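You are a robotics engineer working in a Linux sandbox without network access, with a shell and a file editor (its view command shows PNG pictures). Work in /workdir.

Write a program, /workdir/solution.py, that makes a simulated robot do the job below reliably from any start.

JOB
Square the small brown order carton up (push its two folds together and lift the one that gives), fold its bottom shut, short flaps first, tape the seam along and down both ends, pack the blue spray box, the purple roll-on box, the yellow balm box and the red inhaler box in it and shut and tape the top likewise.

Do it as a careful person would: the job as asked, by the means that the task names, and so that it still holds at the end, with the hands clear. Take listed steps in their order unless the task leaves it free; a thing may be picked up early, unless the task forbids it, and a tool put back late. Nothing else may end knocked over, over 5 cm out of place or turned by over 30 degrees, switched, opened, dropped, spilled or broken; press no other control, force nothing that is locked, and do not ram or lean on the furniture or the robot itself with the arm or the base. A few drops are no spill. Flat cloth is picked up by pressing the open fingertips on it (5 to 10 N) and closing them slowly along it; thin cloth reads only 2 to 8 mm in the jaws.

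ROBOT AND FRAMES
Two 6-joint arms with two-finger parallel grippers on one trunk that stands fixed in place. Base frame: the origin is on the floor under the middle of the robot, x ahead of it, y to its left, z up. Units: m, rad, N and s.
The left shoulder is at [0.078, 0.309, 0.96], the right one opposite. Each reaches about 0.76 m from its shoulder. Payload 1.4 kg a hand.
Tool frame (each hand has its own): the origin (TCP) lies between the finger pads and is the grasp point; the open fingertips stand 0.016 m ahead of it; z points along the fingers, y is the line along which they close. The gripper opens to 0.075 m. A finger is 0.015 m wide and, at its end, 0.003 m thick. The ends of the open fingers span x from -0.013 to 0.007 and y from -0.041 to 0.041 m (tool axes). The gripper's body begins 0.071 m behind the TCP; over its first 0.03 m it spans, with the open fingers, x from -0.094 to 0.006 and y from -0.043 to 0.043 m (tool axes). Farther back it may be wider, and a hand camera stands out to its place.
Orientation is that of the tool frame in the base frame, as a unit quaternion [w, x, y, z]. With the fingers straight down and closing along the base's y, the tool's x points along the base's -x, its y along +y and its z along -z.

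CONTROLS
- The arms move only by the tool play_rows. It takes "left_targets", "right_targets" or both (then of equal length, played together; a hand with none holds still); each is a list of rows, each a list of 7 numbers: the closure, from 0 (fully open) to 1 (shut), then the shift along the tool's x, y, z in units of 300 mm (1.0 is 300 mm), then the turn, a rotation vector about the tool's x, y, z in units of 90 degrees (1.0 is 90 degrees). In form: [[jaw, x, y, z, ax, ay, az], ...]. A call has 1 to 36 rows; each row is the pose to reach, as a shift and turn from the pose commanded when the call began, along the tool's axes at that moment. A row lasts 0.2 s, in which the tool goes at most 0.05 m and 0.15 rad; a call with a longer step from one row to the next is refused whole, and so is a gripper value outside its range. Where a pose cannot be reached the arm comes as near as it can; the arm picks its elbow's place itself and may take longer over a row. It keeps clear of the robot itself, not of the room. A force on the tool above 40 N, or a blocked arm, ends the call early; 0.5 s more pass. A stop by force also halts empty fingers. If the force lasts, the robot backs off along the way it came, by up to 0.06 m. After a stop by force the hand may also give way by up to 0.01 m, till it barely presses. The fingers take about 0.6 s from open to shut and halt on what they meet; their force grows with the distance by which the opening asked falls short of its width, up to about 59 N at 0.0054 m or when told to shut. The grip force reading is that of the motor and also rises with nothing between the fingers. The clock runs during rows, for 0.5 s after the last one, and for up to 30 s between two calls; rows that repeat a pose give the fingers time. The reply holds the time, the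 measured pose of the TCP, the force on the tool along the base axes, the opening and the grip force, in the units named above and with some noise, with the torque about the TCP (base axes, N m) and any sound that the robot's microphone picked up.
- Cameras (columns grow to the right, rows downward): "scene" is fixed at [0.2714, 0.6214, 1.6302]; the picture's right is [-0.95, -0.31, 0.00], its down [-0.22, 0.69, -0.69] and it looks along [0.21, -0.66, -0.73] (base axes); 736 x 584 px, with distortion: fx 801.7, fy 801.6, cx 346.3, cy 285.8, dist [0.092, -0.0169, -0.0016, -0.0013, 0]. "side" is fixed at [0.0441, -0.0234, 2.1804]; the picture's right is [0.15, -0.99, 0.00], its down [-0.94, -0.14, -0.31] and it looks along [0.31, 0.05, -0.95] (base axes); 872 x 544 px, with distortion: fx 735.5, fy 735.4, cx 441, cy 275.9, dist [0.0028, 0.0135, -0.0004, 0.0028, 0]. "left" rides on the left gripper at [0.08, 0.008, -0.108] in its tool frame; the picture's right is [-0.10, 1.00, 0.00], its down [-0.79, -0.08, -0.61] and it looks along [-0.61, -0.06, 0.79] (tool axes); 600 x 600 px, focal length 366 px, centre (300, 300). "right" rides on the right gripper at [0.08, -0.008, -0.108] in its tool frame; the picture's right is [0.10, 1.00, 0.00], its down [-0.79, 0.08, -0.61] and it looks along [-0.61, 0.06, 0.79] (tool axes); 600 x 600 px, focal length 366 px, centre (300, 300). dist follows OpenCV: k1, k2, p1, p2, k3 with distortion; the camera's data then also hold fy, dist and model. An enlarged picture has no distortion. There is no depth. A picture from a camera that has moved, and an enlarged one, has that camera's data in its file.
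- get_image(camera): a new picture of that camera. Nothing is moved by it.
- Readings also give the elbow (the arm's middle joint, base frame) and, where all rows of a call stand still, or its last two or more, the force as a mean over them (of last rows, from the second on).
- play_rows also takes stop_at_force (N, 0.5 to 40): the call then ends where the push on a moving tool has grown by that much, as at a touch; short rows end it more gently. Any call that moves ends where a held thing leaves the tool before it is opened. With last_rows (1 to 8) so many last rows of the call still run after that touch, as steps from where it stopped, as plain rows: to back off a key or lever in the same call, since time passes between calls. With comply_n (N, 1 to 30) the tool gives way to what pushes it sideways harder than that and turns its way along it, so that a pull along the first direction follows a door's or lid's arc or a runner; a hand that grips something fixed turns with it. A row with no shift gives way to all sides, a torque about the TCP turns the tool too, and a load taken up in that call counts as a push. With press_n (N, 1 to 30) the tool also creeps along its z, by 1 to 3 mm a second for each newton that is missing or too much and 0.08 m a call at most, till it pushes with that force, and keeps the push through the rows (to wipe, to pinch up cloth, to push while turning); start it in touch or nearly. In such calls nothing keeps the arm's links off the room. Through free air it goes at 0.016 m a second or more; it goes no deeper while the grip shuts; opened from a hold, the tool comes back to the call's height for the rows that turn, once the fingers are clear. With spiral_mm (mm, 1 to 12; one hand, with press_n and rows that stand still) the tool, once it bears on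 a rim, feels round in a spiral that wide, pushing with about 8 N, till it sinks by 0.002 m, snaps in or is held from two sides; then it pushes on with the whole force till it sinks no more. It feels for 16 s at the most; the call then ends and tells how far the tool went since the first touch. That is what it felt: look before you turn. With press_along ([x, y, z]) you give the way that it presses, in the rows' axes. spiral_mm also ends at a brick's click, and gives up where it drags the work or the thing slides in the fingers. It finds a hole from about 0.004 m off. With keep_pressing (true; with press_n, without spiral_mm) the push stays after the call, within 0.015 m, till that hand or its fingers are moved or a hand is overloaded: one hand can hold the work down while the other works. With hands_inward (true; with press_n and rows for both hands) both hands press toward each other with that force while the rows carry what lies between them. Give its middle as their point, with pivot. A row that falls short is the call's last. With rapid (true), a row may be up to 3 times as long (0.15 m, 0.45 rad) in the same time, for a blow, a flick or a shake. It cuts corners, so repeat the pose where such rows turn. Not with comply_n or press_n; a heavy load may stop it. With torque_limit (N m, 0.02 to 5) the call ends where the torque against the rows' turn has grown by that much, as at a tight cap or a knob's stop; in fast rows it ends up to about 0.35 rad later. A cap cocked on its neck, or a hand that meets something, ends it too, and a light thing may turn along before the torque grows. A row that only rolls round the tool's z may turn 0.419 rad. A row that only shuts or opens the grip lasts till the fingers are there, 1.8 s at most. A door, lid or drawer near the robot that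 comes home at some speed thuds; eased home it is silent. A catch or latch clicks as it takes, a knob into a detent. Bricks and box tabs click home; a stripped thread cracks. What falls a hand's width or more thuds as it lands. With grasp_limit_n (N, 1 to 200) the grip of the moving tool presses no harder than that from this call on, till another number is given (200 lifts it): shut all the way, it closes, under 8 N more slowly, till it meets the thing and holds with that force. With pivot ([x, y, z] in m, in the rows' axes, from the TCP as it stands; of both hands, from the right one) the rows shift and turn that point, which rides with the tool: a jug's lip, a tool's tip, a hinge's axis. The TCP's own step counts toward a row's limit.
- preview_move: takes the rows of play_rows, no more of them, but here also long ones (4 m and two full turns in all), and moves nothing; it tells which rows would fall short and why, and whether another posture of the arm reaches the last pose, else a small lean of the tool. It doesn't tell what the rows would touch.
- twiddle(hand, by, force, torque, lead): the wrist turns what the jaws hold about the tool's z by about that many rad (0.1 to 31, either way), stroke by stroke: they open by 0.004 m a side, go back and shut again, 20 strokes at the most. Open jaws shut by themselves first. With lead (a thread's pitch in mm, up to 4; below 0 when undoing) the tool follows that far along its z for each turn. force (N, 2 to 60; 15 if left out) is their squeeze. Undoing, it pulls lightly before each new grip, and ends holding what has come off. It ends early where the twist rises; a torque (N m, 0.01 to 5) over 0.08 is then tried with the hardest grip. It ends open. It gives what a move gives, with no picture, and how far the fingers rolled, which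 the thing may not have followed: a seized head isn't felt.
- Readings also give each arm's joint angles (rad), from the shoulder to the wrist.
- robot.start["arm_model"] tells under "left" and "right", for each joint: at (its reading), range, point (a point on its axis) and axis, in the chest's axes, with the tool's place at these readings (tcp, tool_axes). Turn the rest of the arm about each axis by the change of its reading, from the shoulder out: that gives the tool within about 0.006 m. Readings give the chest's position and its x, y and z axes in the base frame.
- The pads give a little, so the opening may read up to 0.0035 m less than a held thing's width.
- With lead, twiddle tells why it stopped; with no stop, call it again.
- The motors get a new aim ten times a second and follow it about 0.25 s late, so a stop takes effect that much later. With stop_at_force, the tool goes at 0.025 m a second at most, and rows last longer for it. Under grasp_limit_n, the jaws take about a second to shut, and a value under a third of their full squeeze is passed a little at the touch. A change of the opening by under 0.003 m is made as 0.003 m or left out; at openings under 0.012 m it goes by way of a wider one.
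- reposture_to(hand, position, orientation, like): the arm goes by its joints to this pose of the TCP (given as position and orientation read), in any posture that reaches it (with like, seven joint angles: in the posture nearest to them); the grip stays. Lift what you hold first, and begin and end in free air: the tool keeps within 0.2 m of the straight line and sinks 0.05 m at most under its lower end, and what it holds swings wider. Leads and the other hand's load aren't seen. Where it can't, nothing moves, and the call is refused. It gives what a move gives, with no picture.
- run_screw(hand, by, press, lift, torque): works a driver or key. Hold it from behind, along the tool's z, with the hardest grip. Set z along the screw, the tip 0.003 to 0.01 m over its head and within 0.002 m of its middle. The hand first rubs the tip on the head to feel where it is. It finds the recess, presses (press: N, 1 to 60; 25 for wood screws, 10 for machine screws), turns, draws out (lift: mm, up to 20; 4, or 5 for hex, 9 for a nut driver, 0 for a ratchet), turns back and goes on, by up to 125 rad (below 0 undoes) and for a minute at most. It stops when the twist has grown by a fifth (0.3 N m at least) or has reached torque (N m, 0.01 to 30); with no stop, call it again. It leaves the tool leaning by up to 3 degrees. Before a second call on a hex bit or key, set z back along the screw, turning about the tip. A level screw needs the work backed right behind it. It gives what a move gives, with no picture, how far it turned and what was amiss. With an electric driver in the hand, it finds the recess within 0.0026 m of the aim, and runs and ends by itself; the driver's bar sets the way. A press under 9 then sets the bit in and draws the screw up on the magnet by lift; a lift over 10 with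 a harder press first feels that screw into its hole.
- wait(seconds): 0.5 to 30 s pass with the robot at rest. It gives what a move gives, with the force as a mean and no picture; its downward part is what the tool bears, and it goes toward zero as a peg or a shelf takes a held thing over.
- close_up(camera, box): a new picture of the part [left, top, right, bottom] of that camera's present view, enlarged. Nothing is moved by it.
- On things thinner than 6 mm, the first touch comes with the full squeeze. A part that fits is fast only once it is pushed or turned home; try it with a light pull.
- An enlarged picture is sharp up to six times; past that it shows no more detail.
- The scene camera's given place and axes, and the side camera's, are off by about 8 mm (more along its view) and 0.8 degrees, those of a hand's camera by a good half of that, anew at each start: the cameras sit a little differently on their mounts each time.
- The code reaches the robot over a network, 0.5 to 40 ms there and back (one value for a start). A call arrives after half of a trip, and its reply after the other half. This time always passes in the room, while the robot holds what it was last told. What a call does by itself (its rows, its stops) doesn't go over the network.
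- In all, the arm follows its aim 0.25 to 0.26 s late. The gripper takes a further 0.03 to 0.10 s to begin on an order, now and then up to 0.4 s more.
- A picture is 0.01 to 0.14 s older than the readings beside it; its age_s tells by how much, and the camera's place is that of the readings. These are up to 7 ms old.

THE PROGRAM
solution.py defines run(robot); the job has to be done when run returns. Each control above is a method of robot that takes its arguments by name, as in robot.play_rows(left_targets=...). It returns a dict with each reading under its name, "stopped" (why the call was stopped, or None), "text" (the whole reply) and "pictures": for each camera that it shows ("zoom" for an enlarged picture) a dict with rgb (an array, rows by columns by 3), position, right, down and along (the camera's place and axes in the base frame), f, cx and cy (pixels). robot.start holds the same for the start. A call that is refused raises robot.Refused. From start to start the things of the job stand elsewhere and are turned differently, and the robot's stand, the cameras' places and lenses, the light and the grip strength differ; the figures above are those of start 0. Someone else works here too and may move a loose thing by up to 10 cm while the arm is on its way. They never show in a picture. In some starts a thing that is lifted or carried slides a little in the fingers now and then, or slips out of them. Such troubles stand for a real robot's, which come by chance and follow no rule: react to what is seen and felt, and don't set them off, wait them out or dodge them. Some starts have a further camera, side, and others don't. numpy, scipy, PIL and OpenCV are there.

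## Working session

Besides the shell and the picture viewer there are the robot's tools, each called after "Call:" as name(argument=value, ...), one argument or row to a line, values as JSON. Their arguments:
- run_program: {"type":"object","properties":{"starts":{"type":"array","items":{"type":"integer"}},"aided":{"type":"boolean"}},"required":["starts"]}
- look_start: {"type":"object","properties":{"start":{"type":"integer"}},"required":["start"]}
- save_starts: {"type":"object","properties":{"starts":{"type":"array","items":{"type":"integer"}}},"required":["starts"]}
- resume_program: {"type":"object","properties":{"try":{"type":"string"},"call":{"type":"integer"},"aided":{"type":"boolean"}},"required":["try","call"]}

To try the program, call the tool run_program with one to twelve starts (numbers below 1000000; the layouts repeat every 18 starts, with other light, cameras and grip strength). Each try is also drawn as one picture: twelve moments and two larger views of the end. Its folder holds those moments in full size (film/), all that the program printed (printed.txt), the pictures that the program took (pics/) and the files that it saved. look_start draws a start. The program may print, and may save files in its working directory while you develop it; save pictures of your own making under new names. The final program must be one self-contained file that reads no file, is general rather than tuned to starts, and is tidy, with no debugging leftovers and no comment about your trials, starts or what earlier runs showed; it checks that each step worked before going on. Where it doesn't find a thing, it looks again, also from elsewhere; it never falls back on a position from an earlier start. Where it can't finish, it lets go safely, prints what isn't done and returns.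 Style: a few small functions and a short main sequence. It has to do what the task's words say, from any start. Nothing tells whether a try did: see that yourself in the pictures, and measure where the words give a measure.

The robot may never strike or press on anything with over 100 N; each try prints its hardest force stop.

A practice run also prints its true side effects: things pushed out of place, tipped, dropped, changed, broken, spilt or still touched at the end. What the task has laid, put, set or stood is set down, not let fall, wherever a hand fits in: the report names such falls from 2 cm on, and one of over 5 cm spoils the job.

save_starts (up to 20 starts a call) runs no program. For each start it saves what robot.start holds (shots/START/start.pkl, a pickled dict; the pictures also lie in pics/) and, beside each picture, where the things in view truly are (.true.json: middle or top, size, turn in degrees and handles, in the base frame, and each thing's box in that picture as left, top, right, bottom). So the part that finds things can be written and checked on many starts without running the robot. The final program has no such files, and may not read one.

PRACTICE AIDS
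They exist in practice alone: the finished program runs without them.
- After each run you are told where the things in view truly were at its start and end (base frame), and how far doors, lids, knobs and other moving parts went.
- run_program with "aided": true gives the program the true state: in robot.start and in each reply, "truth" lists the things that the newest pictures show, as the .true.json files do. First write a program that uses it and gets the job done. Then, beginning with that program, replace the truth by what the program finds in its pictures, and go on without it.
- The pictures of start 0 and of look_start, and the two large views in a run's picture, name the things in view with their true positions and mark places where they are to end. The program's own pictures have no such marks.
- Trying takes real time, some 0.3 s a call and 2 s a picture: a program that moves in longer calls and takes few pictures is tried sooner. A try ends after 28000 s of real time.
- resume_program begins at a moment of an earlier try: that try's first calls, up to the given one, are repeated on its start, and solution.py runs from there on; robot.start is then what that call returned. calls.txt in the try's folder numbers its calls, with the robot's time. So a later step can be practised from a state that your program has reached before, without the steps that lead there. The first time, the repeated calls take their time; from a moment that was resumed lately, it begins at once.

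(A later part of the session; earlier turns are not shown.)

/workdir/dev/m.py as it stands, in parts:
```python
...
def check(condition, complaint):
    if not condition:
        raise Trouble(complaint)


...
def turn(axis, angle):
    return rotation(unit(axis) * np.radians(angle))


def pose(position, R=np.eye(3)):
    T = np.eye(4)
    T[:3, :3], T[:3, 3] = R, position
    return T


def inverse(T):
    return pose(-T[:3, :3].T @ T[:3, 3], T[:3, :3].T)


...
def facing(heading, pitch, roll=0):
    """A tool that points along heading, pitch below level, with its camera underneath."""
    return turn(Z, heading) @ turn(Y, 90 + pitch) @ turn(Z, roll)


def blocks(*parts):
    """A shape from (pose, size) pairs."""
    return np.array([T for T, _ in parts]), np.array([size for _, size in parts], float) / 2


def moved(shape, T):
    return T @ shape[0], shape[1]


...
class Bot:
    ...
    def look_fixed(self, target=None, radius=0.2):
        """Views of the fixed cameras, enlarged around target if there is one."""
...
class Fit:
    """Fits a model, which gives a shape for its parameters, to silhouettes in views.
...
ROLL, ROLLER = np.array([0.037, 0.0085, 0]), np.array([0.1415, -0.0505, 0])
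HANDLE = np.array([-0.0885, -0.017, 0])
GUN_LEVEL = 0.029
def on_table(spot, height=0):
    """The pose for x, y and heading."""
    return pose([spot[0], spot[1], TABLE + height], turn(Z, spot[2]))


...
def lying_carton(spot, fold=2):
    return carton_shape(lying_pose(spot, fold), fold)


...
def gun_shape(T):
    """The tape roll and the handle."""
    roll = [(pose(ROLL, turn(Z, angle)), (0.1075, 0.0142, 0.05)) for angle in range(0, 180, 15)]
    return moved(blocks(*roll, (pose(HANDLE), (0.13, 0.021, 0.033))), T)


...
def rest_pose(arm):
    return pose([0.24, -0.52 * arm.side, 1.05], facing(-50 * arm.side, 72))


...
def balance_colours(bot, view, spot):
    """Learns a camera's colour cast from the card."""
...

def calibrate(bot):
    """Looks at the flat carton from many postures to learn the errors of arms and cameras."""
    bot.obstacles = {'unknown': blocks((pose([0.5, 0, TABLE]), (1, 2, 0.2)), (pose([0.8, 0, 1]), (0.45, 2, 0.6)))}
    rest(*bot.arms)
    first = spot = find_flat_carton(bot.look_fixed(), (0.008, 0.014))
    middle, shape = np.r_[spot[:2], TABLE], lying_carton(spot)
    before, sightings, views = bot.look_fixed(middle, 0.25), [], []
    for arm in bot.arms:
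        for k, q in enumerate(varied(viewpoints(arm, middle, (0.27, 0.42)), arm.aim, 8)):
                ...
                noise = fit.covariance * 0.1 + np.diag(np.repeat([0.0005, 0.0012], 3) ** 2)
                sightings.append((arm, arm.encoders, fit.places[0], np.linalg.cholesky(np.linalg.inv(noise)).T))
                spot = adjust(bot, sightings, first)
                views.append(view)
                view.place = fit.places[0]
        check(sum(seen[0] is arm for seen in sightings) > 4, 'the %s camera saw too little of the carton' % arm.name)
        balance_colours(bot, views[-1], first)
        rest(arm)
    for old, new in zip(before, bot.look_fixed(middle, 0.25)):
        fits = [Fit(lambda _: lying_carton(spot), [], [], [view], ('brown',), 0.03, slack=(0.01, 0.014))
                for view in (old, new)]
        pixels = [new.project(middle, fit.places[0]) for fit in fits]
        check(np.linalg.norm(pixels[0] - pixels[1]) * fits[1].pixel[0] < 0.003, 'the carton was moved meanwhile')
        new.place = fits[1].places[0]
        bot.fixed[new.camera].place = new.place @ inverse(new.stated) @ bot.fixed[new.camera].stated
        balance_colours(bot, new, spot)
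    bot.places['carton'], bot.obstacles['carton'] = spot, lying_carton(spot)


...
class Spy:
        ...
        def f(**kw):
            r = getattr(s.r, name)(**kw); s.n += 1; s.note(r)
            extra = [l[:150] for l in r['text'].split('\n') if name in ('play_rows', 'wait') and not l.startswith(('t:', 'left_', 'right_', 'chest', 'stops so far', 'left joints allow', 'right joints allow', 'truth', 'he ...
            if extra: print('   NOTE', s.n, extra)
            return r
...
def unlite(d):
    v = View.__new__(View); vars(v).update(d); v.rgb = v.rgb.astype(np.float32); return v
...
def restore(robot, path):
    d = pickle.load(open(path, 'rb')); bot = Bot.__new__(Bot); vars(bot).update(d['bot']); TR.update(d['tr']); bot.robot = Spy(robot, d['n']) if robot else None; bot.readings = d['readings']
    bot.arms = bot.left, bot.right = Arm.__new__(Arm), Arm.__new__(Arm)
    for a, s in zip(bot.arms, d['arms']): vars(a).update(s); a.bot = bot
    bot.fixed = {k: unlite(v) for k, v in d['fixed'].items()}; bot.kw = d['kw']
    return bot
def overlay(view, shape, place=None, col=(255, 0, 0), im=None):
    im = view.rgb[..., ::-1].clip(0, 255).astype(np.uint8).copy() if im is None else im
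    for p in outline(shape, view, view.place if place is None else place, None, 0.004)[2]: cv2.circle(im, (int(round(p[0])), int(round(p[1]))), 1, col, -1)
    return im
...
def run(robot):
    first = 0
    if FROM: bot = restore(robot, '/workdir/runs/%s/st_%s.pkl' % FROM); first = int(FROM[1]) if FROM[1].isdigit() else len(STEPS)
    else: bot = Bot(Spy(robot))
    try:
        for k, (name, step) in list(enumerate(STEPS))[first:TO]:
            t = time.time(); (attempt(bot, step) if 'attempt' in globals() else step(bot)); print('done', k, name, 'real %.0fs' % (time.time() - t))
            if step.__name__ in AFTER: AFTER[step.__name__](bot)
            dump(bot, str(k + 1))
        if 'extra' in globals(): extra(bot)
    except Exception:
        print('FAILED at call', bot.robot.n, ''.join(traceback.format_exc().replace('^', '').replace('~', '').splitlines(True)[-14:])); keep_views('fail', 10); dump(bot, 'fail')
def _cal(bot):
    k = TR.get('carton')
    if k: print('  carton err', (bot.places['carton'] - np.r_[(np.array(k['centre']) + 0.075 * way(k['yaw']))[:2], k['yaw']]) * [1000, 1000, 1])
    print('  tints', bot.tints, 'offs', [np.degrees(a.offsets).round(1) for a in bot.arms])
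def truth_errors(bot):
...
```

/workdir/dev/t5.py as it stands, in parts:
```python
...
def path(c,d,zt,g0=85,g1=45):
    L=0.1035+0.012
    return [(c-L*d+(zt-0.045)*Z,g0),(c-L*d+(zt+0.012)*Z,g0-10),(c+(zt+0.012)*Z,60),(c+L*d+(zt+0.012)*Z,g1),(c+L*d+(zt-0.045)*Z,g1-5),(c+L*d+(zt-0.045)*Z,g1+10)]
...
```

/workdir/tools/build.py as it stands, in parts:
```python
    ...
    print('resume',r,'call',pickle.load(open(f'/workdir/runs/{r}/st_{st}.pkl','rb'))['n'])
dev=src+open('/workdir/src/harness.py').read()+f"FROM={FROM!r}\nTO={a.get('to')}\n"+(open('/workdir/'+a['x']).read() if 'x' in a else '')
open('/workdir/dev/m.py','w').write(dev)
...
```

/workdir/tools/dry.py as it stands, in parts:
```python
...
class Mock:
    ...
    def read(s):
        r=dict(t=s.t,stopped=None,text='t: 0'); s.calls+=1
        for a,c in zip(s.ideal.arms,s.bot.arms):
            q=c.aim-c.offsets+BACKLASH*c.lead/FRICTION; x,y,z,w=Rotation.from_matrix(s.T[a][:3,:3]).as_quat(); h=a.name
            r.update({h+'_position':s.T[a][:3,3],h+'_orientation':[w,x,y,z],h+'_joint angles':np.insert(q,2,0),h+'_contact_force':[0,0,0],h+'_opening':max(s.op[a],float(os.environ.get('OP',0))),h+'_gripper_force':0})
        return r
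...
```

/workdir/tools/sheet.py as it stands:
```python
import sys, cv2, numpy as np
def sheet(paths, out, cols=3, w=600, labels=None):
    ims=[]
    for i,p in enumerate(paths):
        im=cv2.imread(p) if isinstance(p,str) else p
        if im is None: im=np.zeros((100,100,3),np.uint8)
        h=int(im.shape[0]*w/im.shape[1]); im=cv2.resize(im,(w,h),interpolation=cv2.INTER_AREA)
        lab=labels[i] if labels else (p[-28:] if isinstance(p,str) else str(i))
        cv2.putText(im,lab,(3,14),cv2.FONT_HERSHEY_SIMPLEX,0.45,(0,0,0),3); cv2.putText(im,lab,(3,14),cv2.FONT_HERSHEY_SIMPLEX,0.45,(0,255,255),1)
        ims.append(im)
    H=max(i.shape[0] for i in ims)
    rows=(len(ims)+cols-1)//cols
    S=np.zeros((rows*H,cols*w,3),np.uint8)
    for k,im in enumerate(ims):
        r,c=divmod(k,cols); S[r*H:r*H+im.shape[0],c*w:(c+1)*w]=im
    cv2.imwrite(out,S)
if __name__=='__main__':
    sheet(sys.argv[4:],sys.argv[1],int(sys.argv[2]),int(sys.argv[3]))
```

View /workdir/v/a.png

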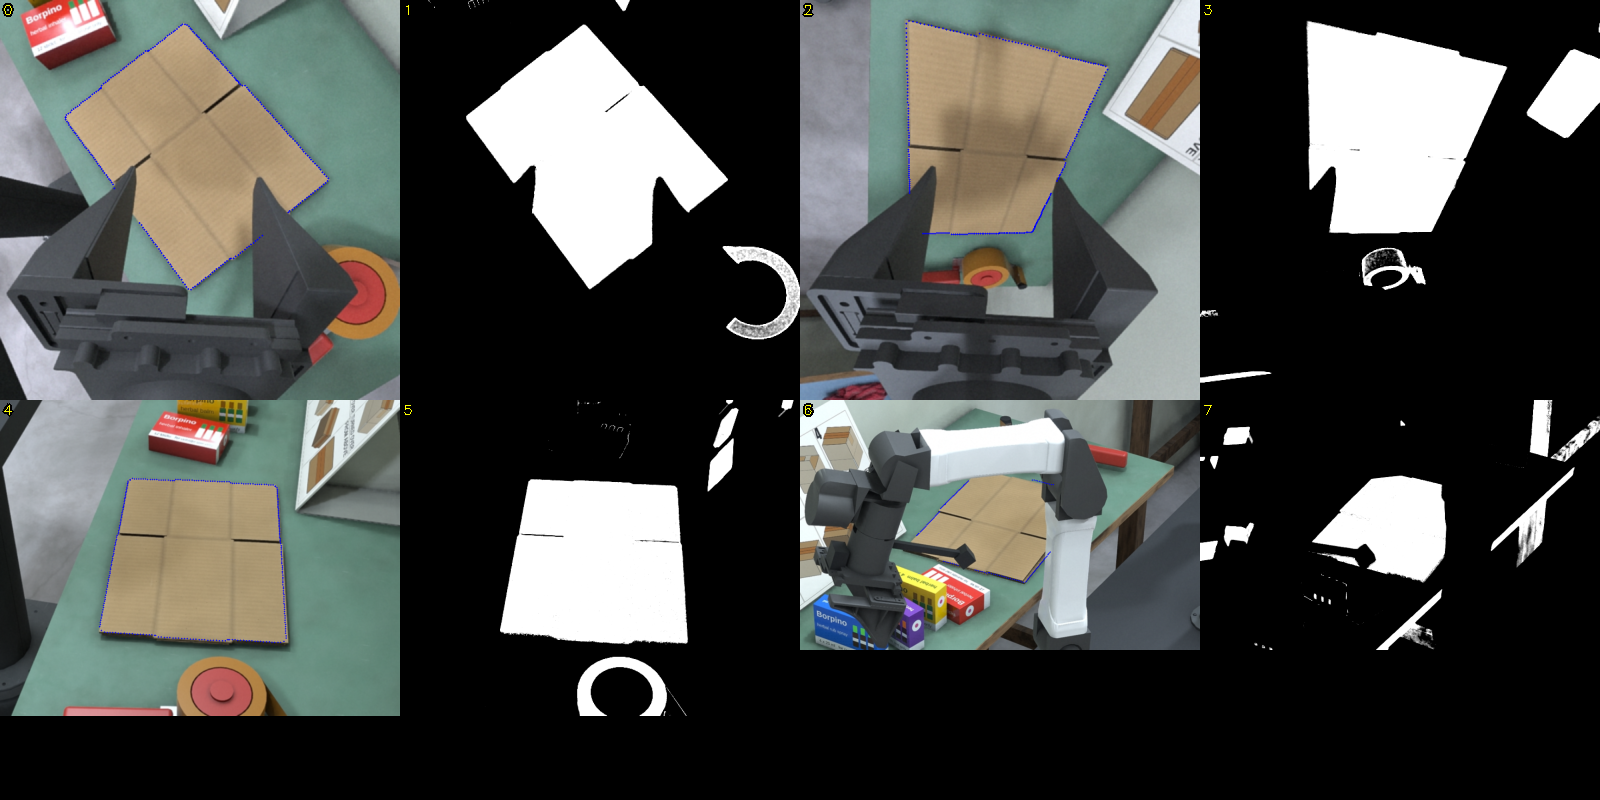

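```bash
cd /workdir; python3 - <<'E'
p='src/p4_things.py'; s=open(p).read()
a=s.index("    for old, new in zip(before"); b=s.index("    bot.places['carton'], bot.obstacles['carton'] = spot")
s=s[:a]+'''    for old, new in zip(before, bot.look_fixed(middle, 0.25)):
        calibrate_fixed(bot, old, new, spot)
'''+s[b:]
s=s.replace('''def calibrate(bot):''','''def calibrate_fixed(bot, old, new, spot):
    """Corrects a fixed camera's place; one that sees too little of the carton is not used."""
    shape, whole = lying_carton(spot), bot.fixed[new.camera]
    fit = Fit(lambda _: shape, [], [], [new], ('brown',), 0.035, slack=(0.01, 0.014))
    if fit.support < 90:
        del bot.fixed[new.camera]
        return
    old.place = new.place = fit.places[0]
    earlier = Fit(lambda _: shape, [], [], [old], ('brown',), 0.002, slack=(1e-4, 1e-4))
    check(earlier.support > 0.7 * fit.support, 'the carton was moved meanwhile')
    whole.place = new.place @ inverse(new.stated) @ whole.stated
    balance_colours(bot, new, spot)


def calibrate(bot):''')
s=s.replace("pose([0.24, -0.52 * arm.side, 1.05], facing(-50 * arm.side, 72))","pose([0.18, -0.55 * arm.side, 1.05], facing(-65 * arm.side, 72))")
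open(p,'w').write(s)
p='src/harness.py'; s=open(p).read()
s=s.replace("""''.join(traceback.format_exc().replace('^', '').replace('~', '').splitlines(True)[-14:]))""","""[f'{f.name}:{f.lineno}' for f in traceback.extract_tb(sys.exc_info()[2])][1:], repr(sys.exc_info()[1])[:300])""")
s=s.replace("print('  tints', bot.tints, 'offs', [np.degrees(a.offsets).round(1) for a in bot.arms])","print('  fixed', list(bot.fixed), 'offs', *[np.degrees(a.offsets).round(1) for a in bot.arms])")
open(p,'w').write(s)
E
cat > dev/d2.py <<'E'
from m import *
V=[unlite(d) for d in pickle.load(open('/workdir/runs/059_start3/views_survey.pkl','rb'))]; b=restore(None,'/workdir/runs/059_start3/st_2.pkl'); ims=[]
for v in V:
    im=None
    for k,sh in b.obstacles.items():
        if k!='table': im=overlay(v,gun_shape(on_table(b.places['gun'],GUN_LEVEL)) if k=='gun' else sh,im=im,col=(255,0,255))
    im=overlay(v,blocks((b.table@pose([b.table_size[0]/2,0,-0.001]),(*b.table_size,0.002))),im=im,col=(0,255,255)); ims.append(im)
import sys; sys.path.insert(0,'/workdir/tools'); from sheet import sheet; sheet(ims,'/workdir/v/a.png',3,600)
E
cd dev; python3 d2.py
```

```text
(no output)
```

View /workdir/v/a.png

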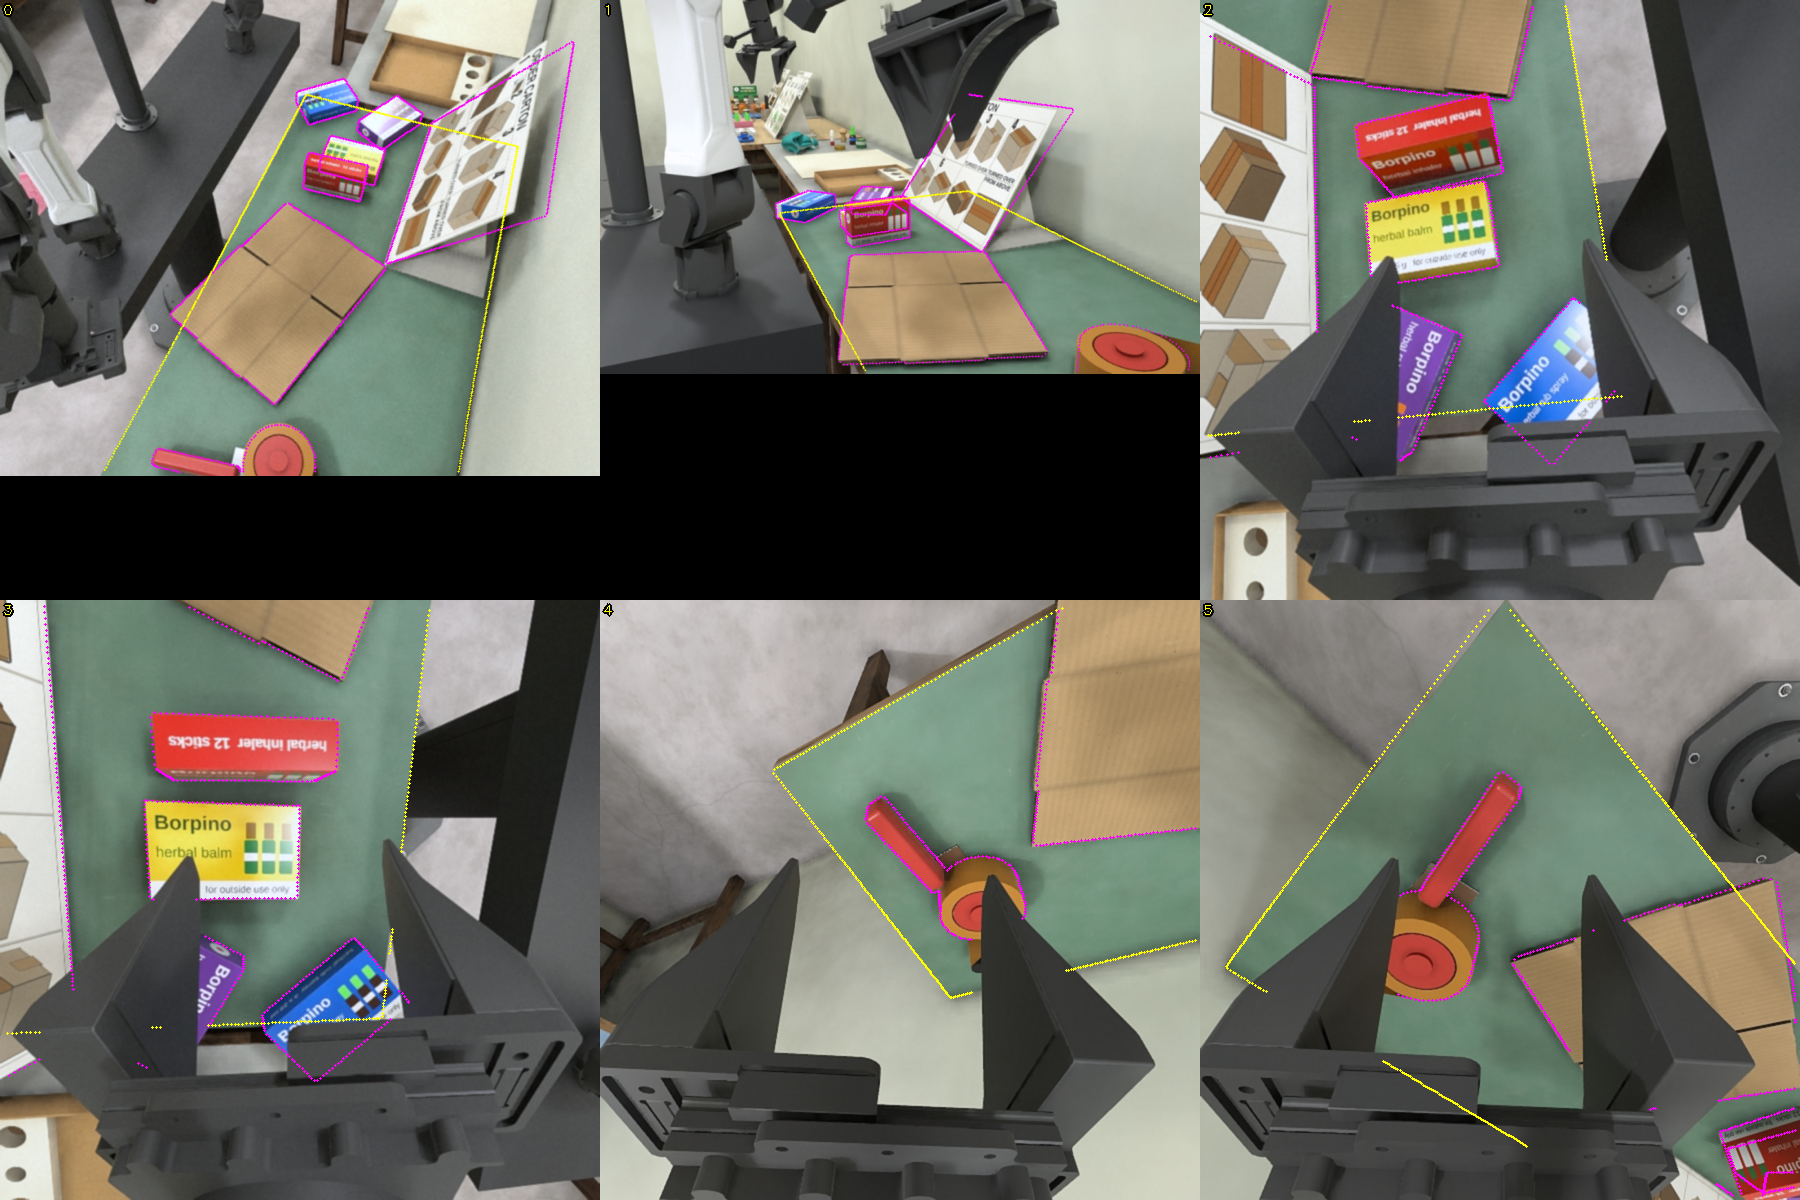

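```bash
cd /workdir; cat > dev/d3.py <<'E'
from m import *
V=[unlite(d) for d in pickle.load(open('/workdir/runs/059_start3/views_survey.pkl','rb'))]; b=restore(None,'/workdir/runs/059_start3/st_2.pkl'); ims=[]
def leaf(x):
    d,h=x[3:5]; return blocks((on_table(x[:3],h/2)@pose((d-0.193)/2*X,turn(Y,-np.degrees(np.arctan2(h,d)))),(np.hypot(d,h),0.42,0.002)))
f=Fit(leaf,np.r_[b.places['leaflet'],0.14,0.265],[.01,.01,1,.03,.002],V,('white',),0.02); print(f.x,f.quality)
for v in V[:2]: ims.append(overlay(v,leaf(f.x)))
G=on_table(b.places['gun'],GUN_LEVEL)
def gun(x):
    roll=[(pose(ROLL+x[:3],turn(Z,a)),(2*x[3]*0.9957,2*x[3]*0.131,x[4])) for a in range(0,180,15)]
    return moved(blocks(*roll,(pose(HANDLE+x[5:8]),x[8:11])),G)
f=Fit(gun,[0,0,0,.054,.05,0,0,0,.13,.021,.033],[.005]*11,V,('orange','red'),0.006,spacing=0.004); print(f.x*1000,f.doubt*1000,f.quality)
for v,p in zip(V[4:],f.places[4:]): im=overlay(v,gun(f.x),p); ims.append(im[150:450,150:480] if v is V[4] else im[150:450,100:430])
import sys; sys.path.insert(0,'/workdir/tools'); from sheet import sheet; sheet(ims,'/workdir/v/a.png',4,450)
E
cd dev; python3 d3.py; cd ..; ls runs/049_start3 runs/051_start3 runs/054_start3 | grep png | tr '\n' ' '; python3 tools/sheet.py v/b.png 4 450 runs/049_start3/my_r.png runs/049_start3/my_s.png runs/054_start3/my_{a,c,d,e,f,g}.png
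```

```text
[ 0.64   0.113 -0.066  0.152  0.267] 0.65
[  0.943   0.366  -2.735  54.     50.      1.34   -0.349  -5.144 130.     21.     33.   ] [1.036 0.963 1.182 5.    5.    0.974 0.891 1.44  5.    5.    5.   ] 0.8552380952380952
film.png my_r.png my_s.png film.png my_a.png my_b.png my_c.png my_d.png film.png my_a.png my_b.png my_c.png my_d.png my_e.png my_f.png my_g.png my_l.png 
```

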